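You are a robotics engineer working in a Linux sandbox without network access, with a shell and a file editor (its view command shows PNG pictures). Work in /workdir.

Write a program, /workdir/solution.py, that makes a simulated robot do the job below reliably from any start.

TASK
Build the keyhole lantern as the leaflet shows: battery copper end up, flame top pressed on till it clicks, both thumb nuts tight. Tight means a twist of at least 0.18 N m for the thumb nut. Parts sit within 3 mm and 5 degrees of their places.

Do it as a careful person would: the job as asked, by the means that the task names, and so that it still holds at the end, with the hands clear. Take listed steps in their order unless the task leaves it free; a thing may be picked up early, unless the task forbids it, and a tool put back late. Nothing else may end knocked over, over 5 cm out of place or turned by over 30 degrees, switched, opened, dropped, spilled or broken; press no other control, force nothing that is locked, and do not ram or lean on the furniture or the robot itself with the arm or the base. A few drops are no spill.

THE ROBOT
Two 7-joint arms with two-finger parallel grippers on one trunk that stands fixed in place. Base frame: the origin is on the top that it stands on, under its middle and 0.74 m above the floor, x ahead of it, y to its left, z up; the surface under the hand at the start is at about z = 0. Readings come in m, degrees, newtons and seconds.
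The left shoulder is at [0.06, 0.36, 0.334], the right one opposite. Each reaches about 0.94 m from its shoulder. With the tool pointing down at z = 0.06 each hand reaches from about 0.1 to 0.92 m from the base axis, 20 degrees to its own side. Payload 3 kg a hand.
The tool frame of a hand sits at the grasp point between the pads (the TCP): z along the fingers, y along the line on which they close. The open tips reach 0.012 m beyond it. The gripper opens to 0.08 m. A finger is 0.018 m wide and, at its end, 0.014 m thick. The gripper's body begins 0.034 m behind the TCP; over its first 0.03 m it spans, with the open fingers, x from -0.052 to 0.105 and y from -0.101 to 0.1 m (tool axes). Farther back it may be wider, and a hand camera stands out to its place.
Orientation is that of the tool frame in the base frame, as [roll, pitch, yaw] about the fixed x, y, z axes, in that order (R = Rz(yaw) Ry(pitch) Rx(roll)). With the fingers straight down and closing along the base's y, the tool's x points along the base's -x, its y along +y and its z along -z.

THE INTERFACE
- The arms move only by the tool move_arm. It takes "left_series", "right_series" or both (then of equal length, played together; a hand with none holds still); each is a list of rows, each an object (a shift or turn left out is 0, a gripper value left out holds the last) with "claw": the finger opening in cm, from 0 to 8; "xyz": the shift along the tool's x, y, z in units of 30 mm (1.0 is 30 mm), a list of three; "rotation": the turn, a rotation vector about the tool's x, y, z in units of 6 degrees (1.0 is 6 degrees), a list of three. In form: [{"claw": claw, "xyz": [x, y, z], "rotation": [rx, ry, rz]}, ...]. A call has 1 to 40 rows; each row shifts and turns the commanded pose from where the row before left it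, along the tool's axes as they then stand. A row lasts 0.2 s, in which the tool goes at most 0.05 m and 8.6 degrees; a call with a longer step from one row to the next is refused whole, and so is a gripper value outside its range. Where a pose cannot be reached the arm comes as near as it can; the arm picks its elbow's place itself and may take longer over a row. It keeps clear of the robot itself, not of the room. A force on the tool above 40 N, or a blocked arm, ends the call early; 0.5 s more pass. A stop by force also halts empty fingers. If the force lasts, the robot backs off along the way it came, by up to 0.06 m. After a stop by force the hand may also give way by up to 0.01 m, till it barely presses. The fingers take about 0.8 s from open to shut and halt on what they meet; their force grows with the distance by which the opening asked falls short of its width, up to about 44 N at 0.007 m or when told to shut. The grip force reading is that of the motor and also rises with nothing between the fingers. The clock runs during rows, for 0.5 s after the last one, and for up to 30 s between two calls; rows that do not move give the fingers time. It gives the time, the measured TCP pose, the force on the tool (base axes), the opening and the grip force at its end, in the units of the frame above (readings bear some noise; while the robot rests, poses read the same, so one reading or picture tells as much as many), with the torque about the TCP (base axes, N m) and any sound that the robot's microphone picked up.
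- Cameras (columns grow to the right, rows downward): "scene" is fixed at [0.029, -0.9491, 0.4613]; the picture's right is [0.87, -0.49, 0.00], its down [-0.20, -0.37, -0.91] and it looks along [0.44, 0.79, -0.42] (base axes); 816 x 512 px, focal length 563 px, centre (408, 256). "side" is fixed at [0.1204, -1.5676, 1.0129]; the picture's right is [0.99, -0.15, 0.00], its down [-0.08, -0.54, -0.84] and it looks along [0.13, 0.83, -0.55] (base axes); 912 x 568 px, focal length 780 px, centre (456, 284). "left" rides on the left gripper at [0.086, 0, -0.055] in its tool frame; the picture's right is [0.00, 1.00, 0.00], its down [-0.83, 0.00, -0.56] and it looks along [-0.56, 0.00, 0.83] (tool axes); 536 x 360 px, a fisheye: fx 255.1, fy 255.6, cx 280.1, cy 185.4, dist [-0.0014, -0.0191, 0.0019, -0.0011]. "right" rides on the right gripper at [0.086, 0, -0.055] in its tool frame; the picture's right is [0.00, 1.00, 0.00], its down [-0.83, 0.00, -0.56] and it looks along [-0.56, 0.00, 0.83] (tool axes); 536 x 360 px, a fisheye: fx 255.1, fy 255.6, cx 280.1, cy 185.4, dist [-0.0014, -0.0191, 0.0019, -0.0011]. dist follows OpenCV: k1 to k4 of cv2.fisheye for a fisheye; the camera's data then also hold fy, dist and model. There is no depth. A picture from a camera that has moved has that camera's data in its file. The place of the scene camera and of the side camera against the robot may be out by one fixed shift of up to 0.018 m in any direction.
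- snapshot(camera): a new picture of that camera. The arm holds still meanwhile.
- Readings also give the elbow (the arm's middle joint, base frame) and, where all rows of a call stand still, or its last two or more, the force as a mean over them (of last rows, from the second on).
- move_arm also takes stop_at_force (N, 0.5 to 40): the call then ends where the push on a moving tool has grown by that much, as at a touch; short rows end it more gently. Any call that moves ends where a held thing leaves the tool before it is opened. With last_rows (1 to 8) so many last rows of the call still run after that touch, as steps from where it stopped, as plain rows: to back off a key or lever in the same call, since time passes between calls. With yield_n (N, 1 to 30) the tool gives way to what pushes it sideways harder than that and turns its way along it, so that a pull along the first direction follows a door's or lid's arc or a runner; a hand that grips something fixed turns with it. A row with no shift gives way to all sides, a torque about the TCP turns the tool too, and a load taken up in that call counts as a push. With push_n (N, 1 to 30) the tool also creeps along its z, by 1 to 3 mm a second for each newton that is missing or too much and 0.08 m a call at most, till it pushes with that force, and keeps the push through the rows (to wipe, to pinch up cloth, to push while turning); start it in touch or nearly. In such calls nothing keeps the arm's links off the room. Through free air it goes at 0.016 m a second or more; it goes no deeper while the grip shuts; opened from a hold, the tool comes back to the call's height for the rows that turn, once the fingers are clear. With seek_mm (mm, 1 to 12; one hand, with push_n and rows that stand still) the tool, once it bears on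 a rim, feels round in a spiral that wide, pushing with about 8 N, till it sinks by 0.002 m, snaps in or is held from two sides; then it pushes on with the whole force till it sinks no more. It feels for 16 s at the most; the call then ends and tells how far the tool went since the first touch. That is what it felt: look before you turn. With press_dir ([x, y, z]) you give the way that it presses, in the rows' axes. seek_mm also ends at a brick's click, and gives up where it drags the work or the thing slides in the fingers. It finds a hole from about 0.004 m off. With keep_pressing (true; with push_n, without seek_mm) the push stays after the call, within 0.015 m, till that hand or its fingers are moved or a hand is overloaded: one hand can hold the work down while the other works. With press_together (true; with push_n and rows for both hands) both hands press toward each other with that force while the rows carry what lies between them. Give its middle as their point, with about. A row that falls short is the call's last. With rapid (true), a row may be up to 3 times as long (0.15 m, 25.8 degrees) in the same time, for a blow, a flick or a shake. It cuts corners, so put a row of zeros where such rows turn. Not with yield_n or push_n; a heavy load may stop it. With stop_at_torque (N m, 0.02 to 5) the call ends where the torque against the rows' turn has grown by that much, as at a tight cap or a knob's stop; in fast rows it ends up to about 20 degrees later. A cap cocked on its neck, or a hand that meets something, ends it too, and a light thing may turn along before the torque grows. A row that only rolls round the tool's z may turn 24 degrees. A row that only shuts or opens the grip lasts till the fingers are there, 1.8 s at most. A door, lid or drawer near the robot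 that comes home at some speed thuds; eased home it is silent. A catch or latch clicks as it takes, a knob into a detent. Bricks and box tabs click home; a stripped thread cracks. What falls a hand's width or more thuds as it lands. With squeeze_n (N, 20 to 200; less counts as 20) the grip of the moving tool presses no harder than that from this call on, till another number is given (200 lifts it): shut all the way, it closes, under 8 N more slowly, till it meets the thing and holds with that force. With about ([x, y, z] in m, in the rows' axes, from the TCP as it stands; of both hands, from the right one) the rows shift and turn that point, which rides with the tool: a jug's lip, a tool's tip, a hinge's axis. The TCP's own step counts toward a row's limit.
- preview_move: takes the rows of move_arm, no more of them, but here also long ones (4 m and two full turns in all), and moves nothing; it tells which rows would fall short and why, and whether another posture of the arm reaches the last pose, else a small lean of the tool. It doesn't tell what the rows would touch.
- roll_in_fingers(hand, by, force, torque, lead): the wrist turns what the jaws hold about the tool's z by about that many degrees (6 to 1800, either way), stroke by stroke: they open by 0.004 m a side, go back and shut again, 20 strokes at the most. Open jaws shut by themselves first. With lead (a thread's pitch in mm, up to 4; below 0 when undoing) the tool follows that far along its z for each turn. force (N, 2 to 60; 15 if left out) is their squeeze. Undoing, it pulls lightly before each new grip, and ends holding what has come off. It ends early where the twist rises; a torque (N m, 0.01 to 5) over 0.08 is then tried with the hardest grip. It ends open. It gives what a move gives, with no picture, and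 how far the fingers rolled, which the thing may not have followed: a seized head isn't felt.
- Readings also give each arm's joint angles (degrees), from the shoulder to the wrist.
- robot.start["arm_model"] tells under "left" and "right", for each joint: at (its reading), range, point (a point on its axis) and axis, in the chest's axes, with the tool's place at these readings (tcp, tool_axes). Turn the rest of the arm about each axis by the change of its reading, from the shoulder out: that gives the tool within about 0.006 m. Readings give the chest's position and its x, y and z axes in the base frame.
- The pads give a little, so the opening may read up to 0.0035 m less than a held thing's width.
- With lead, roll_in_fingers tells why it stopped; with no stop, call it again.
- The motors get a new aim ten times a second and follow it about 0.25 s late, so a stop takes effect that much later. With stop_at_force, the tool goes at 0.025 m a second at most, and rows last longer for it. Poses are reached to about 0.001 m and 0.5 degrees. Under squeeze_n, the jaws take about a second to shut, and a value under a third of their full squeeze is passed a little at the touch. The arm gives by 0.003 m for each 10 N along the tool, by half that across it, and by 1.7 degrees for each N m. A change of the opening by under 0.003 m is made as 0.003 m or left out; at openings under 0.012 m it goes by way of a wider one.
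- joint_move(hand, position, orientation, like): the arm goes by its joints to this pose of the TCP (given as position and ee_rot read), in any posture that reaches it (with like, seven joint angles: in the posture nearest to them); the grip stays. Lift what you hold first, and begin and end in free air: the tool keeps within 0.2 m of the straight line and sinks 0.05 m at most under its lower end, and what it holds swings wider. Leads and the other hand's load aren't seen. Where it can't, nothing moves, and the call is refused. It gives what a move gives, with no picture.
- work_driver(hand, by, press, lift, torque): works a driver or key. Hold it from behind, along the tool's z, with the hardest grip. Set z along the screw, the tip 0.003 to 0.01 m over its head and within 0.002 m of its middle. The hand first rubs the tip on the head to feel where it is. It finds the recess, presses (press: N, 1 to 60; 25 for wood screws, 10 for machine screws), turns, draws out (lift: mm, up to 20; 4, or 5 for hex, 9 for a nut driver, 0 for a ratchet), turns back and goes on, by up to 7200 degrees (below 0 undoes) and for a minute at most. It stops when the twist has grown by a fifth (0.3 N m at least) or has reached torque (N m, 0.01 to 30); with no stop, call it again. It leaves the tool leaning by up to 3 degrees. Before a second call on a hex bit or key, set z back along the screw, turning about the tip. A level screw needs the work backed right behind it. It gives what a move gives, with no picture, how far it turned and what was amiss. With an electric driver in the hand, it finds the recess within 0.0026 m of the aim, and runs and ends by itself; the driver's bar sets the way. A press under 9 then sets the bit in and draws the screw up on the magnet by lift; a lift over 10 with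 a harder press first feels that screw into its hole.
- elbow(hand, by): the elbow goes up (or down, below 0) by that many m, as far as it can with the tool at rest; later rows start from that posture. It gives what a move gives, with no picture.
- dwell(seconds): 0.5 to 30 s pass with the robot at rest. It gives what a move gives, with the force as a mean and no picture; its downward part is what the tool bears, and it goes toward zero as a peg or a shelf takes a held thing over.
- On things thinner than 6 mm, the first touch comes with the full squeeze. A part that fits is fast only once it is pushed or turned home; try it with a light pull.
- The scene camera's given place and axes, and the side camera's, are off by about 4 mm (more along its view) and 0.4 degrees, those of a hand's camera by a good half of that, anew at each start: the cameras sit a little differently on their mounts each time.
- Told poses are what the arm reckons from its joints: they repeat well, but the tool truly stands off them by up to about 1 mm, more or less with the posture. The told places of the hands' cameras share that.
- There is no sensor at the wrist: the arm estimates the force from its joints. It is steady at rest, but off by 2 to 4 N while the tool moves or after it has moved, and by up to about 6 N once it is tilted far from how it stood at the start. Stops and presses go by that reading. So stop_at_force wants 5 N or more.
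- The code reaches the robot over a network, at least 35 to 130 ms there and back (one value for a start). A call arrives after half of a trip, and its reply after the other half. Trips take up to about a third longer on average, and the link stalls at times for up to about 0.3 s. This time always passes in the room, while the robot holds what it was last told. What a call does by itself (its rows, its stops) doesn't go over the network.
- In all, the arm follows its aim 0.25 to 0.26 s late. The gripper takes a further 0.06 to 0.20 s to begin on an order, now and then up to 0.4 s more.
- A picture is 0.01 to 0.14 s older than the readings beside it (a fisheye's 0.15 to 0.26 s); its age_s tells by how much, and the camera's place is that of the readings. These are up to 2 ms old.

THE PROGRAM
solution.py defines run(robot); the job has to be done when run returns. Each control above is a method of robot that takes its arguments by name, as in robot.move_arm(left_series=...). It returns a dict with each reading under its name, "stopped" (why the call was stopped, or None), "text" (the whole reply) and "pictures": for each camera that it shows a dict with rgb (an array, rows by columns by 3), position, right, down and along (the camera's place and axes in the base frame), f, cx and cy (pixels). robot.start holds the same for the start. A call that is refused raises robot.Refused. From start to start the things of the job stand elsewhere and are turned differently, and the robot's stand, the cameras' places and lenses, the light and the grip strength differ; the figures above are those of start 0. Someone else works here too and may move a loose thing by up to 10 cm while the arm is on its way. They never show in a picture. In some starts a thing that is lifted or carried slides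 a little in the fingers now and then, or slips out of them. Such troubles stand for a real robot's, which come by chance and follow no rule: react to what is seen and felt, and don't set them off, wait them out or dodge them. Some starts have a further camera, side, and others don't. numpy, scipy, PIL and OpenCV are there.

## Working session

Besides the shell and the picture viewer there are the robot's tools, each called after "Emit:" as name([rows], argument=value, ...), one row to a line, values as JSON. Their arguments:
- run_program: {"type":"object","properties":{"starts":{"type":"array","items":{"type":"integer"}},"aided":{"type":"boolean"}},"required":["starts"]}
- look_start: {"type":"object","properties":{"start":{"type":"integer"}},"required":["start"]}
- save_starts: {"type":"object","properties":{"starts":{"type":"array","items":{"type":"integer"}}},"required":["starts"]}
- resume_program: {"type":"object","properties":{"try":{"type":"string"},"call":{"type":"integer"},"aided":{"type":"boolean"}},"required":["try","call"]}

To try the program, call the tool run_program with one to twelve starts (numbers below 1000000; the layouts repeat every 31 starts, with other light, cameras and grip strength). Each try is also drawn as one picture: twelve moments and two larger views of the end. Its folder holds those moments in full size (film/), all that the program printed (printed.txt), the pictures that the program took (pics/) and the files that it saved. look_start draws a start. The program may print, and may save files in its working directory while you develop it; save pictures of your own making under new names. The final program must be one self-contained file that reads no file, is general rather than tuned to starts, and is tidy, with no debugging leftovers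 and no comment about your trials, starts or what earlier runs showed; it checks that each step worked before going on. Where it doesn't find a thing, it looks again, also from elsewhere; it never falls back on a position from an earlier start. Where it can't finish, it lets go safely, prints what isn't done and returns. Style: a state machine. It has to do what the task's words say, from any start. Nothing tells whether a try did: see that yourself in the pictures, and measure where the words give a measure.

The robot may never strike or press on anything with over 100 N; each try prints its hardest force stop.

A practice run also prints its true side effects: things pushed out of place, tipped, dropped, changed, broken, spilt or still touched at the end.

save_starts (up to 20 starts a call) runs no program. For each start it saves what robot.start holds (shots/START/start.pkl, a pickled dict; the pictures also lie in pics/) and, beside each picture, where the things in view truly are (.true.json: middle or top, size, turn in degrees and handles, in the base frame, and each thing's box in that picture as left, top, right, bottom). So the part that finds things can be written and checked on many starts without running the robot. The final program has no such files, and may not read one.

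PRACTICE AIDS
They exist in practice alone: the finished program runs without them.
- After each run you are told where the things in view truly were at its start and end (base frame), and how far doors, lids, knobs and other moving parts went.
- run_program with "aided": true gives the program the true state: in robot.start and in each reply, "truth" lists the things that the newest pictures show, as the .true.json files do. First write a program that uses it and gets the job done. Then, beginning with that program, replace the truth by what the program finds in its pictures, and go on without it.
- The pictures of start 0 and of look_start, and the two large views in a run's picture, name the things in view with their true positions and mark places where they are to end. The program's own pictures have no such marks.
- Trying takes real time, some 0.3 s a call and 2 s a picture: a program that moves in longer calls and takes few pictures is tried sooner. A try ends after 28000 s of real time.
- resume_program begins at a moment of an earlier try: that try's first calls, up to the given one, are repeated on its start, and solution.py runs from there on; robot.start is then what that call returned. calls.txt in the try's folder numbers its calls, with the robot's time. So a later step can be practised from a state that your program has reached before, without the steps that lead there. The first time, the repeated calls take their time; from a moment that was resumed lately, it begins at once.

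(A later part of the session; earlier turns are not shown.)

```bash
cd /workdir && cat src/60_planning.py
```

```text
# ---------------------------------------------------------------- ways for the arms

LIMIT = 60.0        # the most that a way may cost for being crowded
CRUISE = 0.24       # how high the lowest point of hand and load travels
FRONT = 0.16        # how far before the stand the hands travel
STEEPEST = 61.0     # how far the fingers may lean from the upright
LENS = shift(0.0856, 0.0, -0.0546)
NO_LOAD = np.zeros((0, 3))
SHY = 22.0          # how many millimetres the arms keep from the robot of their own accord
TRUNK = (Thing(Shape(drum(22 + 2 * SHY, (60, 1000))), shift(0.015) @ turn('y', -13)),
         Thing(Shape(*(drum(132 + 2 * SHY, (0, 300), x=60, y=side * 360) for side in SIDES)), np.eye(4)))


def crowding(gap, comfort):
    """A cost that is 1 at the comfortable gap and grows fast below it."""
    return (comfort / np.maximum(gap, 1e-5)) ** 2


@dataclass
class Visit:
    """A way down to a tool pose: from a gate high up, along the fingers to a knee, and from there straight down."""
    gate: np.ndarray
    knee: np.ndarray
    tool: np.ndarray
    twist: float = 0.0      # how far the hand turns to either side when it is there
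    drawback: float = 0.0   # what it costs apart from crowding
    posture: np.ndarray = None
    cost: float = np.inf

    @classmethod
    def to(cls, tool, load, straight, twist=0.0, drawback=0.0):
        knee = raised(tool, straight)
        rise = max(CRUISE - transform(knee, np.vstack([load, [0, 0, 0.012]]))[:, 2].min(), 0.0)
        x, y = -tool[:2, 2] * min(rise, 0.15)
        if knee[0, 3] + x < FRONT:
            x, y = FRONT - knee[0, 3], 0.0
        return cls(shift(x, y, rise) @ knee, knee, tool, twist, drawback)

    @property
    def stages(self):
        return [self.gate, self.knee, self.tool, *(self.tool @ turn('z', side * self.twist) for side in SIDES if self.twist)]


class Room:
    """What one arm has to keep clear of, with the other in a given posture."""

    def __init__(self, world, arm, other, other_posture):
        self.arm, self.chain = arm, arm.chain
        self.fixtures = [world.stand, *TRUNK, *world.walls]
        self.cloud = np.vstack([-UP, *(thing.points() for thing in world.things[1:])])
        self.tree = cKDTree(self.cloud)
        self.other_balls = other.chain.balls(other_posture)[0], other.chain.ball_radii + SHY * MM
        self.picks = {}     # the best visit for each grasp that has been weighed

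    def wide_gaps(self, joints, tools, points):
        """For each posture, the room that the arm and the tool's points have from the fixtures and the robot."""
        links, balls, radii = self.chain.ball_links, self.chain.balls(joints), self.chain.ball_radii
        moving, trunk = (links >= 3) & (links < 7), links <= 2
        centres = np.concatenate([balls[:, moving], points @ tools[:, :3, :3].transpose(0, 2, 1) + tools[:, None, :3, 3]], axis=1)
        sizes = np.concatenate([radii[moving], np.zeros(len(points))])
        outer = np.concatenate([links[moving] == 6, np.ones(len(points), bool)])
        gaps = np.min([fixture.gap(centres.reshape(-1, 3)) for fixture in self.fixtures], axis=0).reshape(len(tools), -1)
        others, other_radii = self.other_balls
        gaps = np.minimum(gaps, (np.linalg.norm(centres[:, :, None] - others, axis=-1) - other_radii).min(axis=-1))
        own = np.linalg.norm(centres[:, outer, None] - balls[:, None, trunk], axis=-1) - radii[trunk]
        gaps[:, outer] = np.minimum(gaps[:, outer], own.min(axis=-1))
        arm = np.minimum(self.tree.query(balls[:, moving], distance_upper_bound=0.2)[0], balls[:, moving, 2]) - radii[moving]
        return np.minimum((gaps - sizes).min(axis=1), arm.min(axis=1))

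    def hand_cost(self, tool, opening):
        """How crowded the fingers and the rest of the hand are by the things on the bench."""
        hand = hand_shape(opening)
        points = transform(inverse(tool), self.cloud[self.cloud[:, 2] > tool[2, 3] - 0.04])
        points = points[hand.bounds.gap(points) < 0.02]
        gaps = np.array([solid.gap(points).min(initial=0.05) for solid in hand.solids])
        height = transform(tool, hand.hull[hand.hull[:, 2] < -0.03])[:, 2].min()
        return crowding(gaps[:FINGER_SOLIDS].min(), 3 * MM) + crowding(min(gaps[FINGER_SOLIDS:].min(), height), 5 * MM)

    def arm_costs(self, stages, opening):
        """For each run of tool poses: the posture at its start, and how crowded and cramped the arm gets on the way."""
        starts, reached = self.chain.postures(stages[:, 0])
        joints, costs, hull = starts, np.zeros(len(stages)), hand_shape(opening).hull
        for tools in stages.swapaxes(0, 1):
            joints, there = self.chain.solve(tools, joints, rounds=7)
            reached &= there
            cramp = crowding(self.chain.slack(joints), 10.0)
            costs = np.maximum(costs, crowding(self.wide_gaps(joints, tools, hull), 20 * MM) + cramp)
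        return starts, np.where(reached, costs, np.inf)

    def best_visit(self, visits, opening, load, limit=LIMIT):
        """The least crowded of the visits, with its posture and cost filled in."""
        best, hull = Visit(None, None, None), hand_shape(opening).hull
        visits = [visit for visit in visits if visit.drawback < limit and not self.arm.is_barred(visit.tool)]
        if not visits:
            return best
        gates, costs = self.arm_costs(np.array([visit.stages for visit in visits]), opening)
        costs += [visit.drawback for visit in visits]
        for index in np.argsort(costs):
            if costs[index] < min(best.cost, limit):
                visit = visits[index]
                cost = costs[index] + self.hand_cost(visit.tool, opening)
                if cost < min(best.cost, limit) and lean(visit.tool) < 175:
                    above = max(self.hand_cost(drawn_up(visit.tool, up), opening) for up in (0.02, 0.04, 0.06))
                    cost = max(cost, costs[index] + above)
                    swept = np.vstack([transform(tool, np.vstack([load, hull])) for tool in glide(visit.knee, visit.gate, 0.02)])
                    cost += crowding(self.tree.query(swept, distance_upper_bound=0.1)[0].min(), 10 * MM)
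                    cost += crowding(min(fixture.gap(swept).min() for fixture in self.fixtures), 5 * MM)
                if cost < min(best.cost, limit):
                    best = replace(visit, posture=gates[index], cost=cost)
        return best

    def route_cost(self, postures, points):
        joints = np.vstack([np.linspace(before, after, 2 + int(np.abs(after - before).max() / 4))
                            for before, after in zip(postures, postures[1:])])
        tools = self.chain.tools(joints)
        swept = np.vstack([transform(tool, points) for tool in tools])
        low = min(self.tree.query(swept, distance_upper_bound=0.1)[0].min(), swept[:, 2].min() - 0.1)
        effort = np.abs(np.diff(postures, axis=0)).max(axis=1).sum() / 200 + 0.3 * len(postures)
        return effort + crowding(low, 30 * MM) + crowding(self.wide_gaps(joints, tools, points).min(), 30 * MM)

    def legs(self, start, end):
        """The joints' way from start to end, cut up till the tool keeps near a straight line on each leg."""
        places = self.chain.tools(np.linspace(start, end, 9))[:, :3, 3]
        bulge = np.linalg.norm(places - np.linspace(places[0], places[-1], 9), axis=1).max()
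        if bulge < 0.09 and places[:, 2].min() > min(places[0, 2], places[-1, 2]) - 0.025:
            return [end]
        return self.legs(start, (start + end) / 2) + self.legs((start + end) / 2, end)

    def route(self, start, end, points):
        """The postures by which the arm gets from start to end through free air."""
        ends = np.array([start, end])
        lifted, _ = self.chain.solve(raised(self.chain.tools(ends), 0.12), ends)
        hubs = [shift(x, y * self.arm.outward, 0.48) @ hand_down(0) for x, y in ((0.34, 0.1), (0.33, 0.4))]
        hubs, _ = self.chain.postures(np.array(hubs))
        hubs[:, 6] = ends[:, 6].mean()
        options = [[start, *via, end] for via in ([], lifted[:1], lifted[1:], lifted, hubs[:1], hubs[1:])]
        options += [[start, lifted[0], hub, lifted[1], end] for hub in hubs]
        strays = np.random.default_rng(0).normal(ends.mean(axis=0), (25, 15, 25, 20, 30, 25, 30), (150, 7))
        options += [[start, stray, end] for stray in strays[self.chain.slack(strays) > 5]]
        costs = []
        for option in options:
            costs.append(self.route_cost(np.array(option), points))
            if min(costs) < max(3, len(costs) / 3):
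                break
        dbg('   route', len(costs), round(min(costs), 1))
        if min(costs) > 100:
            raise Refusal('no free way for the arm')
        postures = options[np.argmin(costs)]
        return [leg for pair in zip(postures, postures[1:]) for leg in self.legs(*pair)]


# ---------------------------------------------------------------- how to take a part to its place

@dataclass
class Grasp:
    """A way to hold a part."""
    cost: float
    options: list       # tool poses, each with the part's pose in the tool's frame once the fingers have closed
    widths: tuple       # the least and the most millimetres that may lie between the pads
    roll: np.ndarray = field(default_factory=lambda: np.eye(4))     # how the hand is turned against the part before that


@dataclass
class Plan:
    arm: Arm
    part: Thing
    goal: Step          # its step, or a stop on the bench on the way there
    seat: np.ndarray
    cost: float
    widths: tuple
    pick: Visit = None
    place: Visit = None
    reach: np.ndarray = None    # the tool's pose in the part's frame, before the fingers close
    grip: np.ndarray = None     # the part's pose in the tool's frame, once they have closed
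    origin: np.ndarray = None   # where the part was taken up
    misses: int = 0             # how often it has not gone in, or not got tight
    threaded: bool = False      # whether it may have caught on its rod, so that the lantern would come along
    thread: float = 0.0         # millimetres that it has yet to be screwed down
    mended: bool = False        # whether it has had a second go at its seat
    returning: bool = False     # whether it is on its way back to its origin

    def opening(self, margin):
        """The opening that leaves so many millimetres on each side of the part."""
        return min(OPEN, (max(self.widths) + 2 * margin) * MM)


def deepened(tool, part, hold):
    """The tool's pose with the fingertips past its grasp point, but clear of what the part lies on."""
    floor = transform(part.pose, part.shape.hull)[:, 2].min() + (hold.clearance + abs(tool[2, 1]) * (hold.width / 2 + 20)) * MM
    return drawn_up(tool, max(tool[2, 3] - 12 * MM, floor) - tip_height(tool))


def grasps(part, hold, drawback):
    """The proper ways to take the part in that hold, upright ones first."""
    twins, unturned = part.kind.twins(part.pose), 90 * (lean(part.pose) > 110)
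    slants = sorted(itertools.product(np.arange(-180, 180, 7.5), hold.rolls), key=lambda slant: np.hypot(slant[0], 4 * slant[1]))
    for (pitch, roll), (rank, height), facing in itertools.product(slants, enumerate(hold.heights), hold.facings):
        reach, options = hold.tool(height, facing, pitch), []
        for twin in twins:
            tool = twin @ reach
            if (part.propped or abs(tool[2, 1]) < 0.12) and lean(tool) > 180 - STEEPEST:
                tool = deepened(tool, part, hold)
                options.append((tool @ turn(hold.axis, roll), inverse(tool) @ twin))
                slant = max(180 - lean(tool), abs(pitch) - unturned)
        if options:
            cost = (slant / 20) ** 2 + (roll / 5) ** 2 + rank + drawback
            yield Grasp(cost, options, (hold.width, hold.width + abs(roll) / 7), turn(hold.axis, roll))


def pinches(part):
    """Rough holds across any side of a round part that has fallen over, good only for getting it out of a tight place."""
    twin = min(part.kind.twins(part.pose), key=lambda twin: abs(twin[2, 1]))
    for pitch, skew in itertools.product(range(-30, 46, 15), range(0, 360, 30)):
        tool = deepened(shift(*part.kind.middle(twin)) @ hand_down(heading(twin[:3, 2]) + skew, pitch), part, part.kind.holds[0])
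        across = transform(inverse(tool), part.points())[:, 1]
        centred = tool @ shift(y=(across.min() + across.max()) / 2)
        tools = [shift(*unit(tool[:2, 0]) * aside * MM) @ centred for aside in (0, -4, 4)]
        if np.ptp(across) < OPEN - 8 * MM:
            yield Grasp(12 + 10 * (skew % 90 > 0) + (pitch / 20) ** 2, [(tool, inverse(tool) @ twin) for tool in tools],
                        (12, round(np.ptp(across) / MM)))


def put_downs(goal, seat, grip):
    """The visits that would bring a part in the given grip to its seat."""
    load = transform(grip, goal.kind.shape.hull)
    tools = goal.poses(seat) @ inverse(grip)
    short = goal.short(tools[0])
    straight = (goal.depth + goal.hover) * MM + 0.02 - short
    if goal.twist:
        # The strokes clear the handle only with the camera along it, and the rod shows best from outside.
        return [Visit.to(raised(tool, short), load, straight, goal.twist, 2 - 2 * tool[:3, 0] @ seat[:3, 0]) for tool in tools
                if lean(tool) > 172 and abs(tool[:3, 1] @ seat[:3, 1]) > 0.997]
    steepest = 32 if goal.depth and goal.kind not in (POST, PANEL) else STEEPEST
    tools = [tool for tool in tools if abs(tool[2, 1]) < 0.15 and lean(tool) > 180 - steepest]
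    return [Visit.to(raised(tool, short), load, straight, drawback=goal.drawback(tool @ grip)) for tool in tools]


def placing(room, plan, limit=LIMIT):
    """The best of the plan's put-downs."""
    load = transform(plan.grip, plan.part.shape.hull)
    return room.best_visit(put_downs(plan.goal, plan.seat, plan.grip), plan.opening(4), load, min(limit, LIMIT))


def picking(room, plan, grasp):
    """The best visit for taking the plan's part up in that grasp."""
    part, (tool, grip) = plan.part, grasp.options[0]
    if (key := (part, grasp.widths, tool.tobytes())) not in room.picks:
        load, straight = transform(grip, part.shape.hull), np.clip(tool[2, 3] + 0.03, 0.06, 0.18)
        room.picks[key] = room.best_visit([Visit.to(tool, load, straight) for tool, _ in grasp.options], plan.opening(6), load)
    return room.picks[key]


def cheapest_plan(rooms, part, goal, seat, limit):
    """The best plan under the limit for taking the part to the seat; with no goal, only for taking it up."""
    holds = part.kind.holds if part.propped else [part.kind.holds[-1 if part.fallen else 0]]
    best, ways = None, [grasp for rank, hold in enumerate(holds) for grasp in grasps(part, hold, 4 * rank)]
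    if not part.kind.symmetry and 20 < lean(part.pose) < 160 and (not goal or goal.bearings):
        ways += pinches(part)
    for grasp, room in itertools.product(ways, rooms):
        if grasp.cost > limit or np.linalg.norm(part.pose[:3, 3] - room.chain.shoulder) > 0.92:
            continue
        plan = Plan(room.arm, part, goal, seat, grasp.cost, grasp.widths)
        plan.pick = picking(room, plan, grasp)
        plan.cost += plan.pick.cost
        if plan.cost < limit:
            plan.grip = next(grip for tool, grip in grasp.options if np.array_equal(tool, plan.pick.tool))
            plan.reach = inverse(plan.grip) @ grasp.roll
            plan.cost += placing(room, plan, limit - plan.cost).cost if goal else 0.0
        if plan.cost < limit:
            best, limit = plan, plan.cost
    return best


class Planner:
    """Chooses the next part to move, the arm for it and the grasp."""

    DETOUR = 8.0        # the cost of standing a part on a clear spot on its way
    NEAR = 0.25         # how near things have to be to get in each other's way

    def __init__(self, world, arms):
        self.world, self.arms = world, arms

    def rooms(self, world):
        return [Room(world, arm, other, other.berth_posture) for arm, other in (self.arms, self.arms[::-1])]

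    def clutter(self, part):
        """All that is on the bench but the part, as seen from above."""
        others = [thing for thing in [*self.world.things, self.world.walls[1]] if thing is not part]
        return cKDTree(np.vstack([thing.points()[:, :2] for thing in others]))

    def clear_spots(self, part, shunned=()):
        """The places with most room around them, a few on each third of the bench, far from the shunned things."""
        spots = np.array([spot for spot in itertools.product(np.arange(0.18, 0.6, 0.02), np.arange(-0.58, 0.59, 0.02))
                          if all(distance(shift(*spot), thing.pose) > self.NEAR for thing in shunned)]).reshape(-1, 2)
        reach = np.min([np.linalg.norm(spots - arm.chain.shoulder[:2], axis=1) for arm in self.arms], axis=0)
        inset = np.array([self.world.inset(shift(*spot)) for spot in spots])
        room, half = self.clutter(part).query(spots)[0], part.shape.bounds.half[:2]
        comfort = np.minimum(room - np.linalg.norm(half), 0.11) - 0.03 * np.linalg.norm(spots - part.pose[:2, 3], axis=1)
        comfort -= 0.12 * ((reach < 0.32) | (inset < 0.14))
        chosen, possible = [], (room > half.min() + 0.02) & (reach > 0.28) & (inset > 0.08)
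        for index in sorted(np.flatnonzero(possible), key=lambda index: -comfort[index]):
            spot = spots[index]
            neighbours = [other for other in chosen if round(other[1] / 0.4) == round(spot[1] / 0.4)]
            if len(neighbours) < 2 + (comfort[index] > 0) and all(np.linalg.norm(spot - other) > 0.09 for other in neighbours):
                chosen.append(spot)
        return [shift(*spot) for spot in chosen]

    @staticmethod
    def bearings(rooms, kind, spot):
        """The headings in which a part that lies on the spot is easy to grip aslant, as it has to be to stand it up."""
        yaws, hold = np.arange(0, 360, 22.5), kind.lying(kind.tipped([90])[0]) @ kind.holds[-1].plain(pitch=45)
        tools = np.array([spot @ turn('z', yaw) @ hold for yaw in yaws])
        stages = np.array([Visit.to(tool, NO_LOAD, 0.06).stages for tool in tools])
        costs = np.min([room.arm_costs(stages, OPEN)[1] for room in rooms], axis=0)
        return yaws[costs + [rooms[0].hand_cost(raised(tool, 0.01), OPEN) for tool in tools] < 3].tolist()

    def stops(self, part, shunned=()):
        """The places where the part can be stood."""
        return self.clear_spots(part, shunned) if part.kind.stands else self.world.free_slots(part.kind)

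    def stopover(self, rooms, part, spot, lying):
        """A stop on the bench or in the rack. A fallen part may be left lying, to be turned on with the next grip."""
        kind, sway = part.kind, part.kind.sway * part.fallen
        if not (lying or kind.stands):
            return Step(kind.name, kind, None, RACK_DEPTH, slack=6)
        aims, clutter = kind.leans if lying else [0], self.clutter(part)
        leans = [angle for angle in np.arange(-180, 180, 7.5) if any(abs(abs(angle) - aim) < sway + 1 for aim in aims)]
        stances = [turn('z', yaw) @ stance for stance in map(kind.lying, kind.tipped(leans)) for yaw in np.arange(0, 360, 7.5)]
        stances = [stance for stance in stances
                   if clutter.query(transform(spot @ stance, part.shape.hull)[:, :2], distance_upper_bound=0.03)[0].min() > 0.025]
        bearings = self.bearings(rooms, kind, spot) if lying else ()
        return Step(kind.name, kind, None, 0, slack=15, stances=stances, bearings=bearings) if stances else None

    def detour(self, rooms, part, stops, limit):
        """The best plan for standing the part on one of the stops, or else for laying it so that the next grip can."""
        best, pick = None, cheapest_plan(rooms, part, None, None, limit)
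        for lying, spots in enumerate([stops, self.clear_spots(part) if part.fallen else []]):
            for spot in spots:
                hopeful = pick and pick.cost + lying * trouble_left(turn('y', 90)) < limit
                if hopeful and (goal := self.stopover(rooms, part, spot, lying)):
                    if plan := cheapest_plan(rooms, part, goal, spot, limit):
                        best, limit = plan, plan.cost - 1.5
        return best

    def rescue(self, rooms, step):
        """A plan for moving out a part that has fallen on or against something, or that the step would shut in."""
        ahead = copy(self.world)
        ahead.built = {**self.world.built, step: Thing(step.kind.shape, self.world.seat(step))}
        later = self.rooms(ahead)
        for part in self.world.loose:
            if not self.world.is_movable(part):
                continue
            if self.world.is_over_base(part) or part.propped and lean(part.pose) > 10:
                if part.kind is step.kind and (plan := self.fetch(rooms, step, [part], LIMIT + trouble_left(part.pose))):
                    return plan
                limit = LIMIT
            elif part.kind is step.kind or distance(part.pose, ahead.base.pose) > self.NEAR or cheapest_plan(later, part, None, None, 3.0):
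                continue
            else:
                now = cheapest_plan(rooms, part, None, None, LIMIT)
                limit = now.cost + 10 if now and not cheapest_plan(later, part, None, None, now.cost + 3) else 0
            if limit and (plan := self.detour(rooms, part, self.stops(part, [ahead.base]), limit + 2 * trouble_left(part.pose))):
                return plan
        return None

    def errand(self, rooms, part, step, visits, opening):
        """The best plan for one of the visits with an empty hand."""
        found = [(room.best_visit(visits, opening, NO_LOAD), room.arm) for room in rooms]
        visit, arm = min(found, key=lambda pair: pair[0].cost)
        plan = Plan(arm, part, step, self.world.seat(step), visit.cost, (step.kind.holds[0].width,) * 2,
                    place=visit, grip=step.kind.plain_grip)
        return plan if plan.cost < LIMIT else None

    def inspection(self, part, step):
        """The best plan for a close, slanting look at the part."""
        place, visits = part.kind.middle(part.pose), []
        others = [thing for thing in self.world.things if thing is not part]
        for height, pitch, yaw in itertools.product((0.06, 0.12, 0.2), (0, 15, 30), range(0, 360, 20)):
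            tool = shift(*place) @ hand_down(yaw, pitch) @ shift(z=-height - part.shape.bounds.half[2])
            if not any(thing.hides((tool @ LENS)[:3, 3], place[None], 4 * MM)[0] for thing in others):
                visits.append(Visit.to(tool, NO_LOAD, 0.02, drawback=60 * height))
        return self.errand(self.rooms(self.world), part, step, visits, OPEN)

    def fetch(self, rooms, step, parts, limit):
        """The best plan for bringing one of the parts to the step's seat, or to a spot from which it gets there more easily."""
        best, seat = None, self.world.seat(step)
        for part in parts:
            if plan := cheapest_plan(rooms, part, step, seat, limit):
                best, limit = plan, plan.cost - 0.5
        for part in parts:
            if self.world.is_movable(part) and cheapest_plan(rooms, part, None, None, limit - self.DETOUR):
                onward, least = [], LIMIT
                for spot in self.stops(part):
                    if plan := cheapest_plan(rooms, replace(part, pose=spot), step, seat, least + 3):
                        onward, least = [*onward, plan], min(least, plan.cost)
                stops = [plan.part.pose for plan in onward if plan.cost < least + 3]
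                if plan := self.detour(rooms, part, stops, limit - self.DETOUR - (least if best and best.goal is step else 0)):
                    best = replace(plan, cost=plan.cost + self.DETOUR)
                    limit = best.cost
        return best

    def make_way(self, rooms, step, parts, limit):
        """A plan for moving out a thing without which one of the parts could be had under the limit, if there is one."""
        def remoteness(thing):
            return min((distance(thing.pose, part.pose) for part in parts), default=np.inf)

        cleared = copy(self.world)
        for other in sorted(self.world.loose, key=remoteness):
            if self.world.is_movable(other) and 0 < remoteness(other) < self.NEAR:
                cleared.loose = [thing for thing in cleared.loose if thing is not other]
                if self.fetch(self.rooms(cleared), step, parts, limit):
                    if plan := self.detour(rooms, other, self.stops(other, parts), limit):
                        return plan
        return None

    def next_plan(self, step):
        rooms = self.rooms(self.world)
        if step in self.world.built:
            visits = put_downs(step, self.world.seat(step), step.kind.plain_grip)
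            return self.errand(rooms, self.world.built[step], step, visits, (step.kind.holds[0].width + 8) * MM)
        if plan := self.rescue(rooms, step):
            return plan
        parts = [thing for thing in self.world.loose if thing.kind is step.kind]
        allowance = min((trouble_left(part.pose) for part in parts), default=0.0)
        plan = self.fetch(rooms, step, parts, LIMIT + allowance)
        cost = plan.cost if plan else LIMIT + allowance
        if cost > 2 * (self.DETOUR + allowance):
            plan = self.make_way(rooms, step, parts, cost - self.DETOUR / 2) or plan
        return plan
```

```bash
cd /workdir && cat dev/x_slot.py dev/prop.py dev/t_prop.py; ls runs | tail -15; df -h /workdir /tmp | cat
```

```text
def at_slot(robot, name, nth, seed):
    b = Builder(robot); b.steps[:] = [s for s in b.steps if s.kind.name in ('post', name)]
    rng = np.random.default_rng(seed); count = Counter(); leave = Builder.leave
    def dropping(self):
        p = self.plan
        if _LOG['state'] == 'GRASP' and p.origin is not None and p.part.kind.name == name and self.world.is_racked(p.origin):
            count[name] += 1
            if count[name] in nth:
                up = raised(p.arm.aim, rng.uniform(0.03, 0.06))
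                side = rng.choice([-1, 1]) * rng.uniform(1.5, 4) * MM
                p.arm.move(up, up @ shift(rng.uniform(-3, 3) * MM, side) @ turn('y', rng.uniform(-1.5, 1.5)))
                p.arm.grip(p.opening(2.5)); raise Trouble('DROPPED ON PURPOSE')
        leave(self)
    Builder.leave = dropping
    b.run()
exec(open('/workdir/dev/looks.py').read())
def show(T): return f"({T[0,3]*1000:.1f},{T[1,3]*1000:.1f},{T[2,3]*1000:.1f}) yaw {heading(T[:3,0]):.1f} lean {lean(T):.1f} to {heading(T[:3,2]):.0f} xz {np.degrees(np.arcsin(T[2,0])):.1f} yz {np.degrees(np.arcsin(T[2,1])):.1f}"
def survey_world(run,nth=1):
    R=pickle.load(open(f'runs/{run}/looks.pkl','rb'))
    groups=[];prev=None
    for i,r in enumerate(R):
        if r['state']=='SURVEY':
            if prev is None or R[prev]['side']=='right' and r['side']=='left' or prev!=i-1: groups.append([])
            groups[-1].append(r['call']); prev=i
    recs,cams=load_looks(f'runs/{run}',lambda r:r['call'] in groups[nth])
    w=World(); steps=leaflet_steps()
    for t in recs[-1]['scene'].values():
        if t.kind is BENCH: w.bench=t
        elif t.kind is BASE: w.base=t
        elif t.pose[2,3]>0.19: pass
        else:
            s=[s for s in steps if s.kind is t.kind and distance(w.base.pose@s.seat,t.pose)<0.006]
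            if s: w.built[s[0]]=t
            else: w.loose.append(t)
    return w,[r['view'] for r in recs],steps
CASES={'54':('049_start54',1,PANEL),'54b':('049_start54',2,PANEL),'54c':('049_start54',3,PANEL),'10':('040_start10',1,POST),'22':('040_start22',1,POST),'11':('040_start11',2,PANEL),'23':('040_start23',1,PANEL),'5':('040_start5',1,PANEL),'19':('040_start19',1,POST),
 '10b':('040_start10',3,POST),'22b':('040_start22',3,POST),'11b':('040_start11',4,PANEL),'23b':('040_start23',2,PANEL),'5b':('040_start5',3,PANEL)}
exec(open('/workdir/dev/prop.py').read())
VERBOSE[0]=False
for c in sys.argv[1:]:
    run,nth,kind=CASES[c]; w,views,steps=survey_world(run,nth)
    w.loose=[t for t in w.loose if t.kind is not kind or w.is_racked(t.pose) and merit(t,views,w.things)>0.5]
    t0=time.time(); th=w.search(kind,Overhead(views),None)
    print('==',c,kind.name,'missing',w.missing(kind),round(time.time()-t0),'s',th and (show(th.pose),round(merit(th,views,w.things),2)),flush=True)
    for h in w.hunches.get(kind,[]): print('    hunch',show(h.pose),round(merit(h,views,w.things),2))
049_start62
049_start63
049_start64
050_start0
050_start1
050_start12
050_start15
050_start16
050_start17
050_start2
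050_start23
050_start3
050_start5
050_start7
050_start9
Filesystem      Size  Used Avail Use% Mounted on
/dev/vda        252G  7.6G   74G  10% /
/dev/vda        252G  7.6G   74G  10% /
```

```bash
cd /workdir && cat dev/looks.py dev/near.py | head -90; for r in 1 15; do echo == $r; grep -E "plan |TROUBLE|RETRY|search|inspected|stance" runs/050_start$r/log.txt | cut -c1-200 | head -40; done
```

```text
exec(open('/workdir/dev/lib.py').read())
import pickle
KIND={k.name:k for k in (BENCH,BASE,RACK,*LOOSE_KINDS)}
def load_looks(d,want=lambda r:True):
    recs=pickle.load(open(f'{d}/looks.pkl','rb'))
    fs=[f for f in sorted(glob.glob(f'{d}/pics/*t.png'),key=lambda f:int(f.split('/')[-1].split('_')[0]))]
    pos=np.array([json.load(open(f.replace('.png','.json')))['position'] for f in fs])
    cams={'left':Camera(),'right':Camera()}; k=-1
    for r in recs:
        k+=1+next(i for i in range(len(fs)-k-1) if np.abs(pos[k+1+i]-r['told'][:3,3]).max()<1e-6)
        if not want(r): continue
        c=cams[r['side']]; c.mount=r['mount']; c.bench_tint=r['tint']
        v=View(load_pic(fs[k]),c,r['tool'],r['opening']); v.name=fs[k]; v.drift=np.eye(4); r['view']=v
        r['scene']={i:Thing(KIND[n].shape,T,KIND[n]) for i,n,T in r['things']}
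        if 'part' in r:
            i,n,T=r['part']; r['held']=i not in r['scene']
            if r['held']: r['scene'][i]=Thing(KIND[n].shape,r['tool']@r['grip'],KIND[n])
            r['thing']=r['scene'][i]
    return [r for r in recs if 'view' in r],cams
def tiles(ims,cols,size):
    out=np.zeros((-(-len(ims)//cols)*size,cols*size,3),np.uint8)
    for i,im in enumerate(ims):
        im=im[:size,:size]; out[i//cols*size:i//cols*size+im.shape[0],i%cols*size:i%cols*size+im.shape[1]]=im
    cv2.imwrite('/tmp/o.png',out)
def crop(r,size=400,margin=15,things=None,dots=True,gain=1.0):
    v=r['view']; th=things or [r['thing']]
    keep=v.rgb; v.rgb=np.clip(keep*gain,0,255)
    if dots: im=overlay(v,th,list(r['scene'].values()),crop=margin,size=size)
    else: im=overlay(v,[Thing(Shape(*t.shape.solids),t.pose) for t in th],[],crop=margin,size=size)
    v.rgb=keep
    cv2.putText(im,f"{r['call']} {r['state']}",(4,14),0,0.5,(0,255,255)); return im
def refit(items,builder,dims,free,freedom=spread((1.5,1.5,0.6),(0.15,0.15,0.7)),rounds=(4,3,2,2,2),sigma=1.5):
    """items: (thing, view, scene); every item has a pose of its own."""
    dims=dict(dims); d0=dict(dims)
    items=[(copy(t),v,[o for o in sc if o is not t]) for t,v,sc in items]
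    us=[resting(t,freedom) for t,_,_ in items]
    for reach in rounds:
        for inner in range(2):
            sh=builder(**dims); alt=[builder(**{**dims,k:dims[k]+1e-4}) for k in free]
            S=np.eye(len(free))/sigma**2; b=-np.array([dims[k]-d0[k] for k in free])/sigma**2; parts=[]
            for (th,v,sc),u in zip(items,us):
                th.shape=sh; t=Trace(th,v,sc,reach)
                if not len(t): continue
                width=reach*0.5; m,tr=t.misses(width); w=tr/(1+(m/(0.6*width))**2)**2
                eye=transform(inverse(th.pose),v.pose[:3,3]); g=t.leverage(th.pose)[:,:3]; o=sh.outline(eye)
                B=np.array([(((a.outline(eye)-o)[t.shown,:3]*g).sum(1)/1e-4 if len(a.outline(eye))==len(o) else 0*g[:,0]) for a in alt]).T
                A=u.leverage(t); K=np.diag(u.spread**-2.)
                Haa=A.T@(A*w[:,None])+K; Hab=A.T@(B*w[:,None]); ba=A.T@(w*m)-K@u.twist
                S+=B.T@(B*w[:,None])-Hab.T@np.linalg.solve(Haa,Hab); b+=B.T@(w*m)-Hab.T@np.linalg.solve(Haa,ba); parts.append((u,Haa,Hab,ba))
            step=np.linalg.solve(S,b)
            for u,Haa,Hab,ba in parts: u.move(np.linalg.solve(Haa,ba-Hab@step))
            for k,s in zip(free,step): dims[k]+=s
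    sh=builder(**dims)
    for t,_,_ in items: t.shape=sh
    print(' '.join(f'{k}={dims[k]:.2f}({s:.2f})' for k,s in zip(free,np.sqrt(np.diag(np.linalg.inv(S))))),'| support',np.mean([edge_support(t,[v],sc) for t,v,sc in items]).round(2),'n',len(items),'dz',np.mean([u.twist[2]*1000 for u in us]).round(2))
    return dims,items
def items_of(recs,name,near=0.2,upright=True):
    out=[]
    for r in recs:
        for t in r['scene'].values():
            c=transform(t.pose,t.shape.bounds.centre)
            if t.kind.name==name and np.linalg.norm(c-r['view'].pose[:3,3])<near and r['view'].sees(t.points(),list(r['scene'].values()),own=t).mean()>0.15:
                t=r['scene'][next(k for k,o in r['scene'].items() if o is t)]
                if upright: t.pose=shift(*t.pose[:3,3])@turn('z',heading(t.pose[:3,0]))
                out.append((t,r['view'],list(r['scene'].values())))
    return out
def show_items(items,size=320,margin=8,gain=1.3):
    ims=[]
    for t,v,sc in items:
        keep=v.rgb; v.rgb=np.clip(keep*gain,0,255); ims.append(overlay(v,[t],sc,crop=margin,size=size)); v.rgb=keep
    return ims
def each_look(d,want=lambda r:True):
    recs=pickle.load(open(f'{d}/looks.pkl','rb'))
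    fs=[f for f in sorted(glob.glob(f'{d}/pics/*t.png'),key=lambda f:int(f.split('/')[-1].split('_')[0]))]
    pos=np.array([json.load(open(f.replace('.png','.json')))['position'] for f in fs]); k=-1
    for r in recs:
        k+=1+next(i for i in range(len(fs)-k-1) if np.abs(pos[k+1+i]-r['told'][:3,3]).max()<1e-6)
        if not want(r): continue
        r=dict(r); c=Camera(); c.mount=r['mount']; c.bench_tint=r['tint']
        v=View(load_pic(fs[k]),c,r['tool'],r['opening']); v.name=fs[k]; told=v.pose; v.drift=r['drift']; r['view']=v
        r['scene']={i:Thing(KIND[n].shape,T,KIND[n]) for i,n,T in r['things']}
        if 'part' in r:
            i,n,T=r['part']; r['held']=i not in r['scene'] and r['state']!='CHECK'
            if i not in r['scene']: r['scene'][i]=Thing(KIND[n].shape,v.pose@inverse(told)@r['tool']@r['grip'] if r['held'] else T,KIND[n])
            r['thing']=r['scene'][i]
        yield r
"""usage: near.py 'RUN x y z [half] [lastcall]'... : the nearest of the last survey's views of a place, three a row."""
exec(open('/workdir/dev/looks.py').read())
import sys
ims=[]
== 1
[42 57s] search roof 0.4 None
[42 57s] search roof 0.75 (392.2,-169.3,-0.1) yaw 84.7 lean 0.0
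[42 57s] search tray 0.4 None
[42 57s] search tray 0.8 (288.6,325.9,0.2) yaw 79.8 lean 0.0
[42 57s] search handle 0.4 None
[42 57s] search handle 0.75 (476.8,79.7,0.2) yaw 71.7 lean 0.0
[42 57s] search amber tube 0.4 None
[42 57s] search amber tube 0.79 (257.5,-129.5,0.3) yaw 0.0 lean 0.0
[42 57s] search dish 0.4 None
[42 57s] search dish 0.6 (146.5,87.5,-0.2) yaw -0.0 lean 0.0
[42 57s] search dish 0.6 (146.5,87.5,-0.2) yaw -0.0 lean 0.0
[42 57s] search dish 0.6 (146.5,87.5,-0.2) yaw -0.0 lean 0.0
[42 57s] search block 0.4 None
[42 57s] search block 0.91 (172.0,-225.4,-0.2) yaw 80.4 lean 0.0
[42 57s] search candle body 0.4 None
[42 57s] search candle body 0.74 (247.4,-312.4,0.3) yaw 0.0 lean 0.0
[42 57s] search flame top 0.4 None
[42 57s] search flame top 0.8 (183.4,-101.8,-0.3) yaw -0.0 lean 0.0
[42 57s] search thumb nut 0.4 None
[42 57s] search thumb nut 0.79 (109.0,-224.3,-0.2) yaw -0.0 lean 0.0
[42 57s] search thumb nut 0.4 None
[42 57s] search thumb nut 0.75 (79.0,-48.0,-0.2) yaw -0.0 lean 0.0
[42 57s] search battery 0.4 None
[42 57s] search battery 0.72 (78.5,-95.7,0.2) yaw 0.0 lean 0.0
[42 57s] plan post 1 left (430.8,343.4,142.2) yaw 167.4 lean 180.0 0.9
[62 117s] TROUBLE stopped (left hand): the held thing left the tool; the commanded pose is now the measured one
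[98 163s] search post 0.4 None
[98 163s] search post 0.4 None
[98 163s] search post 0.4 None
[98 163s] search post 0.46 (493.3,39.5,11.9) yaw -58.5 lean 90.0
[98 163s] search post 0.46 (493.3,39.5,11.9) yaw -58.5 lean 90.0
[98 163s] search post 0.56 (493.2,39.1,21.3) yaw 88.3 lean 90.9
[107 208s]    stance 37 42 (360.3,-46.2,11.8) yaw -126.4 lean 90.0
[107 208s]    stance 42 43 (360.3,-46.2,11.8) yaw -128.1 lean 90.0
[107 208s]    inspected 0.55 (360.3,-46.2,11.8) yaw -128.1 lean 90.0 TRUE-est [10.3 10.5  8.2] yaw 217.1 tilt 90 z [0.008, 0.032]
[108 210s] plan post 1 left (509.1,326.2,141.9) yaw 167.0 lean 180.0 0.8
[141 261s] plan handle right (475.8,82.9,54.3) yaw -107.5 lean 169.7 6.1
[175 316s] plan post 2 left (443.6,402.2,141.8) yaw -103.0 lean 180.0 0.5
[209 363s] plan post 3 left (522.1,385.0,142.7) yaw 168.3 lean 172.5 1.2
[242 406s] plan post left (419.9,-9.6,16.4) yaw -148.4 lean 150.0 40.7
== 15
[42 54s] search roof 0.4 None
[42 54s] search roof 0.66 (422.6,-171.2,-0.5) yaw 89.6 lean 0.0
[42 54s] search roof 0.66 (422.6,-171.2,-0.5) yaw 89.6 lean 0.0
[42 54s] search roof 0.66 (422.6,-171.2,-0.5) yaw 89.6 lean 0.0
[42 54s] search tray 0.4 None
[42 54s] search tray 0.76 (233.3,285.8,0.0) yaw 90.2 lean 0.0
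[42 54s] search handle 0.4 None
[42 54s] search handle 0.7 (415.7,66.0,-0.0) yaw 78.0 lean 0.0
[42 54s] search amber tube 0.4 None
[42 54s] search amber tube 0.64 (238.7,-347.8,0.2) yaw 0.0 lean 0.0
[42 54s] search amber tube 0.64 (238.7,-347.8,0.2) yaw 0.0 lean 0.0
[42 54s] search amber tube 0.64 (238.7,-347.8,0.2) yaw 0.0 lean 0.0
[42 54s] search dish 0.4 None
[42 54s] search dish 0.5 (156.7,22.6,-0.4) yaw -0.0 lean 0.0
[42 54s] search dish 0.5 (156.7,22.6,-0.4) yaw -0.0 lean 0.0
[42 54s] search dish 0.5 (156.7,22.6,-0.4) yaw -0.0 lean 0.0
[42 54s] search dish 0.5 (156.7,22.6,-0.4) yaw -0.0 lean 0.0
[42 54s] search dish 0.5 (156.7,22.6,-0.4) yaw -0.0 lean 0.0
[42 54s] search block 0.4 None
[42 54s] search block 0.78 (218.3,-278.0,-0.3) yaw 0.5 lean 0.0
[42 54s] search candle body 0.4 None
[42 54s] search candle body 0.69 (179.5,-93.1,-0.0) yaw 0.0 lean 0.0
[42 54s] search flame top 0.4 None
[42 54s] search flame top 0.71 (163.0,-187.7,-0.4) yaw -0.0 lean 0.0
[42 54s] search thumb nut 0.4 None
[42 54s] search thumb nut 0.71 (286.2,-197.7,-0.2) yaw -0.0 lean 0.0
[42 54s] search thumb nut 0.4 None
[42 54s] search thumb nut 0.67 (312.8,-112.3,-0.1) yaw -0.0 lean 0.0
[42 54s] search thumb nut 0.67 (312.8,-112.3,-0.1) yaw -0.0 lean 0.0
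[42 54s] search thumb nut 0.67 (312.8,-112.3,-0.1) yaw -0.0 lean 0.0
[42 54s] search battery 0.4 None
[42 54s] search battery 0.57 (114.6,-249.2,0.1) yaw 0.0 lean 0.0
[42 54s] search battery 0.57 (114.6,-249.2,0.1) yaw 0.0 lean 0.0
[42 54s] search battery 0.57 (114.6,-249.2,0.1) yaw 0.0 lean 0.0
[42 54s] plan post 1 left (436.3,370.1,142.0) yaw 179.1 lean 180.0 0.9
[60 106s] TROUBLE DROPPED ON PURPOSE
[96 149s] search post 0.54 (437.1,430.1,12.1) yaw -92.8 lean 0.0
[96 149s] search post 0.54 (437.1,430.1,12.1) yaw -92.8 lean 0.0
[96 149s] search post 0.54 (437.1,430.1,12.1) yaw -92.8 lean 0.0
[96 149s] search post 0.4 None
```

```bash
cd /workdir && for r in 1 15; do echo == $r; grep -vE "^\[42 " runs/050_start$r/log.txt | grep -E "plan |TROUBLE|RETRY|search post|inspected|stance|located" | cut -c1-170 | uniq | head -60; done; cat dev/near.py | tail -15
```

```text
== 1
[52 103s]    located [-0.17 -0.2  -0.02  0.   -0.    1.01] 0.64 TRUE-est [ 0.4  0.3 -0.3] yaw -0.4 tilt 0 z [0.012, 0.156]
[56 108s]    located [ 0.11  0.15  0.25 -0.   -0.01 -0.14] 0.67 TRUE-est [ 0.2  0.5 -0.5] yaw -0.2 tilt 0 z [0.012, 0.156]
[62 117s] TROUBLE stopped (left hand): the held thing left the tool; the commanded pose is now the measured one
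[98 163s] search post 0.4 None
[98 163s] search post 0.46 (493.3,39.5,11.9) yaw -58.5 lean 90.0
[98 163s] search post 0.56 (493.2,39.1,21.3) yaw 88.3 lean 90.9
[107 208s]    stance 37 42 (360.3,-46.2,11.8) yaw -126.4 lean 90.0
[107 208s]    stance 42 43 (360.3,-46.2,11.8) yaw -128.1 lean 90.0
[107 208s]    inspected 0.55 (360.3,-46.2,11.8) yaw -128.1 lean 90.0 TRUE-est [10.3 10.5  8.2] yaw 217.1 tilt 90 z [0.008, 0.032]
[108 210s] plan post 1 left (509.1,326.2,141.9) yaw 167.0 lean 180.0 0.8
[114 228s]    located [-0.12  0.22  0.19 -0.   -0.    1.13] 0.61 TRUE-est [-0.3  0.7 -0.2] yaw -0.1 tilt 0 z [0.012, 0.156]
[118 232s]    located [-0.04 -0.11  0.1   0.    0.    0.01] 0.6 TRUE-est [-0.2  0.7 -0.3] yaw -0.1 tilt 0 z [0.012, 0.156]
[141 261s] plan handle right (475.8,82.9,54.3) yaw -107.5 lean 169.7 6.1
[151 284s]    located [ 1.04  0.96 -0.13 -0.   -0.    0.31] 0.63 TRUE-est [ 0.8 -1.2 -0.1] yaw -179.8 tilt 0 z [0.0, 0.054]
[155 288s]    located [ 0.14  0.03 -0.08 -0.01 -0.   -0.04] 0.6 TRUE-est [ 0.8 -1.3  0. ] yaw -179.7 tilt 0 z [0.0, 0.054]
[174 313s]    located [ 0.85 -0.87 -0.04 -0.   -0.    0.02] 0.9 TRUE-est [-1.  -0.3  0. ] yaw -179.5 tilt 0 z [0.0, 0.054]
[175 316s] plan post 2 left (443.6,402.2,141.8) yaw -103.0 lean 180.0 0.5
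[182 331s]    located [ 0.34  0.06  0.33 -0.   -0.    0.06] 0.71 TRUE-est [ 0.4  0.2 -0.2] yaw 1.0 tilt 0 z [0.012, 0.156]
[186 335s]    located [ 0.03  0.04  0.01 -0.    0.    0.21] 0.71 TRUE-est [ 0.3  0.2 -0.2] yaw 0.8 tilt 0 z [0.012, 0.156]
[209 363s] plan post 3 left (522.1,385.0,142.7) yaw 168.3 lean 172.5 1.2
[215 375s]    located [ 0.33 -0.07  0.4   0.    0.   -0.33] 0.75 TRUE-est [ 0.   0.3 -0.1] yaw -0.0 tilt 0 z [0.012, 0.156]
[219 379s]    located [-0.23 -0.16  0.01 -0.   -0.    0.24] 0.72 TRUE-est [ 0.1  0.1 -0.1] yaw -0.3 tilt 0 z [0.012, 0.156]
[242 406s] plan post left (419.9,-9.6,16.4) yaw -148.4 lean 150.0 40.7
[248 431s]    located [-0.03  0.1   1.81 -0.7  -0.   -0.  ] 0.02 TRUE-est [-16.8  37.3   0.2] yaw 300.9 tilt 90 z [0.0, 0.024]
[248 431s] TROUBLE the post is not where it was
[284 480s] search post 0.4 None
[284 480s] search post 0.73 (402.0,-43.1,11.7) yaw -4.3 lean 90.0
[293 517s]    stance 44 74 (402.1,-43.3,11.8) yaw -119.3 lean 90.0
[293 517s]    stance 74 74 (413.7,114.5,11.8) yaw 100.3 lean 90.0
[293 517s]    inspected 0.7 (413.7,114.5,11.8) yaw 100.3 lean 90.0 TRUE-est [ -1.4 -13.6   0.2] yaw 75.7 tilt 90 z [0.0, 0.024]
[294 520s] TROUBLE no way found to bring the post 4
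[328 573s] TROUBLE no way found to bring the post 4
[365 637s] TROUBLE no way found to bring the post 4
[401 698s] TROUBLE no way found to bring the post 4
[438 765s] TROUBLE no way found to bring the post 4
[475 828s] TROUBLE no way found to bring the post 4
== 15
[50 97s]    located [-0.24 -0.    0.02 -0.   -0.    0.2 ] 0.61 TRUE-est [ 0.7 -0.4 -0.1] yaw -0.3 tilt 0 z [0.012, 0.156]
[54 101s]    located [ 0.18 -0.11  0.04 -0.   -0.   -0.22] 0.59 TRUE-est [ 0.8 -0.2 -0.1] yaw -0.1 tilt 0 z [0.012, 0.156]
[60 106s] TROUBLE DROPPED ON PURPOSE
[96 149s] search post 0.54 (437.1,430.1,12.1) yaw -92.8 lean 0.0
[96 149s] search post 0.4 None
[96 149s] search post 0.51 (441.1,369.3,51.5) yaw -146.8 lean 105.0
[104 191s]    stance 34 48 (441.8,369.8,51.4) yaw -99.7 lean 105.5
[104 191s]    inspected 0.56 (441.8,369.8,51.4) yaw -99.7 lean 105.5 TRUE-est [ 1.4  0.4 -2.2] yaw -2.3 tilt 104 z [0.0, 0.059]
[105 193s] plan post left (507.7,355.4,34.4) yaw 167.4 lean 161.1 53.7
[111 214s]    located [-0.26  0.38  0.05  0.2   0.08  0.13] 0.6 TRUE-est [ 1.4  0.3 -2. ] yaw -2.2 tilt 104 z [0.0, 0.059]
[115 218s]    located [-0.03  1.61  0.57  0.27 -0.    0.48] 0.59 TRUE-est [ 1.2  0.5 -0.6] yaw -2.1 tilt 104 z [0.0, 0.059]
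[133 240s]    located [ 0.63 -0.11  2.31 -0.   -0.3   0.  ] 0.67 TRUE-est [ 0.1 -0.4  0.1] yaw 0.2 tilt 90 z [0.0, 0.024]
[134 243s] plan post 1 left (437.1,430.0,142.1) yaw 177.0 lean 180.0 0.6
[140 258s]    located [ 0.11  0.13 -0.21  0.   -0.    1.98] 0.75 TRUE-est [0.8 0.1 0. ] yaw -0.0 tilt 0 z [0.012, 0.156]
[144 262s]    located [ 0.12  0.09 -0.03  0.   -0.    0.09] 0.74 TRUE-est [0.7 0.2 0.1] yaw -0.1 tilt 0 z [0.012, 0.156]
[167 289s] plan handle right (415.5,66.0,48.3) yaw -102.0 lean 180.0 0.7
[176 306s]    located [ 0.99 -0.27  0.12  0.    0.    0.05] 0.76 TRUE-est [ 0.1 -1.9 -0.4] yaw -180.1 tilt 0 z [0.0, 0.054]
[180 311s]    located [ 0.3   0.13 -0.15 -0.   -0.   -0.05] 0.7 TRUE-est [ 0.1 -2.3 -0.3] yaw -180.0 tilt 0 z [0.0, 0.054]
[199 335s]    located [-0.31 -0.04 -0.1   0.   -0.    0.14] 0.86 TRUE-est [-1.7  0.   0.1] yaw -180.1 tilt 0 z [0.0, 0.054]
[200 337s] plan post 2 left (357.1,431.3,144.0) yaw -91.9 lean 165.0 1.6
[207 355s]    located [-0.13  0.27  0.07  0.   -0.    0.29] 0.58 TRUE-est [ 0.6 -0.4 -0.2] yaw 0.6 tilt 0 z [0.012, 0.156]
[211 359s]    located [-0.01  0.09 -0.15  0.   -0.    0.  ] 0.59 TRUE-est [ 0.5 -0.5 -0.1] yaw 0.6 tilt 0 z [0.012, 0.156]
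[217 365s] TROUBLE DROPPED ON PURPOSE
[253 409s] search post 0.4 None
[253 409s] search post 0.42 (186.5,457.3,11.9) yaw 78.7 lean 90.0
[253 409s] search post 0.54 (189.2,455.6,9.4) yaw -41.2 lean 79.1
[260 451s]    stance 0 35 (340.5,425.9,40.5) yaw -102.9 lean 101.5
[260 451s]    inspected 0.42 (340.5,425.9,40.5) yaw -102.9 lean 101.5 TRUE-est [0.7 2.6 1.8] yaw 3.9 tilt 103 z [0.0, 0.056]
[261 453s] plan post 2 left (356.1,371.3,143.5) yaw 179.2 lean 165.0 1.3
[267 474s]    located [ 0.08  0.32 -0.02  0.    0.   -0.01] 0.66 TRUE-est [-0.4 -0.2  0.3] yaw -0.2 tilt 0 z [0.012, 0.156]
[271 478s]    located [-0.04 -0.2   0.28  0.    0.01  0.46] 0.65 TRUE-est [-0.2 -0.3  0. ] yaw -0.7 tilt 0 z [0.012, 0.156]
[277 484s] TROUBLE DROPPED ON PURPOSE
[313 527s] search post 0.56 (355.7,372.1,12.4) yaw -91.3 lean 0.1
[313 527s] search post 0.4 None
[313 527s] search post 0.4 (186.1,457.0,11.9) yaw 79.0 lean 90.0
[313 527s] search post 0.53 (189.8,455.3,9.3) yaw -36.3 lean 75.6
[320 569s]    stance 24 40 (188.4,456.2,8.8) yaw -99.5 lean 76.9
[320 569s]    stance 40 64 (188.6,456.3,8.8) yaw 163.8 lean 76.9
[320 569s]    stance 64 66 (340.7,431.5,44.5) yaw -99.6 lean 103.1
[320 569s]    inspected 0.54 (340.7,431.5,44.5) yaw -99.6 lean 103.1 TRUE-est [ 0.6  0.1 -0.2] yaw 0.6 tilt 103 z [0.0, 0.056]
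[321 571s] plan post 2 left (355.7,372.0,144.3) yaw 178.5 lean 165.0 1.3
[327 595s]    located [ 0.18  0.15  0.09 -0.    0.    1.18] 0.67 TRUE-est [ 0.1  0.2 -0.6] yaw -0.6 tilt 0 z [0.012, 0.156]
[331 599s]    located [ 0.07  0.09 -0.29  0.    0.    0.18] 0.65 TRUE-est [ 0.   0.2 -0.3] yaw -0.8 tilt 0 z [0.012, 0.156]
[354 626s] plan post 3 left (552.4,592.8,16.6) yaw 97.8 lean 150.0 13.8
[361 647s]    located [ 0.42 -0.24 -0.87  0.    0.03  0.  ] 0.78 TRUE-est [ 0.2  0.3 -0.3] yaw 0.2 tilt 90 z [0.0, 0.024]
[365 651s]    located [ 0.09 -0.07  0.06 -0.   -0.07  0.  ] 0.55 TRUE-est [ 0.2  0.3 -0.3] yaw 0.1 tilt 90 z [0.0, 0.024]
[389 683s] TROUBLE no way found to bring the post 4
[426 740s] search post 0.4 None
[426 740s] search post 0.53 (189.2,455.3,7.5) yaw -40.2 lean 78.6
[433 781s]    stance 31 47 (188.2,456.6,8.4) yaw -100.9 lean 77.7
[433 781s]    stance 47 70 (188.1,456.5,8.4) yaw 164.1 lean 77.7
[433 781s]    inspected 0.53 (188.1,456.5,8.4) yaw 164.1 lean 77.7 TRUE-est [14.6 -0.6  4.2] yaw -263.1 tilt 103 z [0.0, 0.056]
[434 783s] TROUBLE no way found to bring the post 4
[471 841s] search post 0.4 None
[471 841s] search post 0.49 (186.5,456.8,11.9) yaw 80.8 lean 90.0
[471 841s] search post 0.56 (201.5,454.7,12.8) yaw -3.2 lean 77.7
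[479 885s]    stance 33 48 (201.5,456.0,12.3) yaw -100.5 lean 77.8
[479 885s]    stance 48 67 (201.9,455.8,12.3) yaw 173.2 lean 77.8
[479 885s]    inspected 0.51 (201.9,455.8,12.3) yaw 173.2 lean 77.8 TRUE-est [0.9 0.4 0.5] yaw -272.2 tilt 103 z [0.0, 0.056]
[480 887s] TROUBLE no way found to bring the post 4
"""usage: near.py 'RUN x y z [half] [lastcall]'... : the nearest of the last survey's views of a place, three a row."""
exec(open('/workdir/dev/looks.py').read())
import sys
ims=[]
for a in sys.argv[1:]:
    run,*n=a.split(); n=list(map(float,n)); P=np.array([n[:3]])/1000; half=int(n[3]) if len(n)>3 else 60
    calls=[r['call'] for r in pickle.load(open(f'runs/{run}/looks.pkl','rb')) if r['state']=='SURVEY' and r['call']<=(n[4] if len(n)>4 else 1e9)][-10:]
    rs=[r for r in each_look(f'runs/{run}',lambda r:r['call'] in calls) if r['view'].sees(P,[])[0]]
    rs=sorted(rs,key=lambda r:np.linalg.norm(r['view'].pose[:3,3]-P[0]))[:3]
    for r in rs:
        v=r['view']; px=v.project(P[0]).astype(int)
        im=np.clip(v.rgb*1.2,0,255).astype(np.uint8)[...,::-1]; im=np.pad(im,((half,half),(half,half),(0,0)))[px[1]:px[1]+2*half,px[0]:px[0]+2*half]
        im=cv2.resize(im,(250,250),interpolation=cv2.INTER_CUBIC); cv2.putText(im,f"{run} {r['call']}",(4,14),0,0.5,(0,255,255)); ims.append(im)
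    ims+=[np.zeros((250,250,3),np.uint8)]*(3-len(rs))
tiles(ims,6 if len(ims)>3 else 3,250)
```

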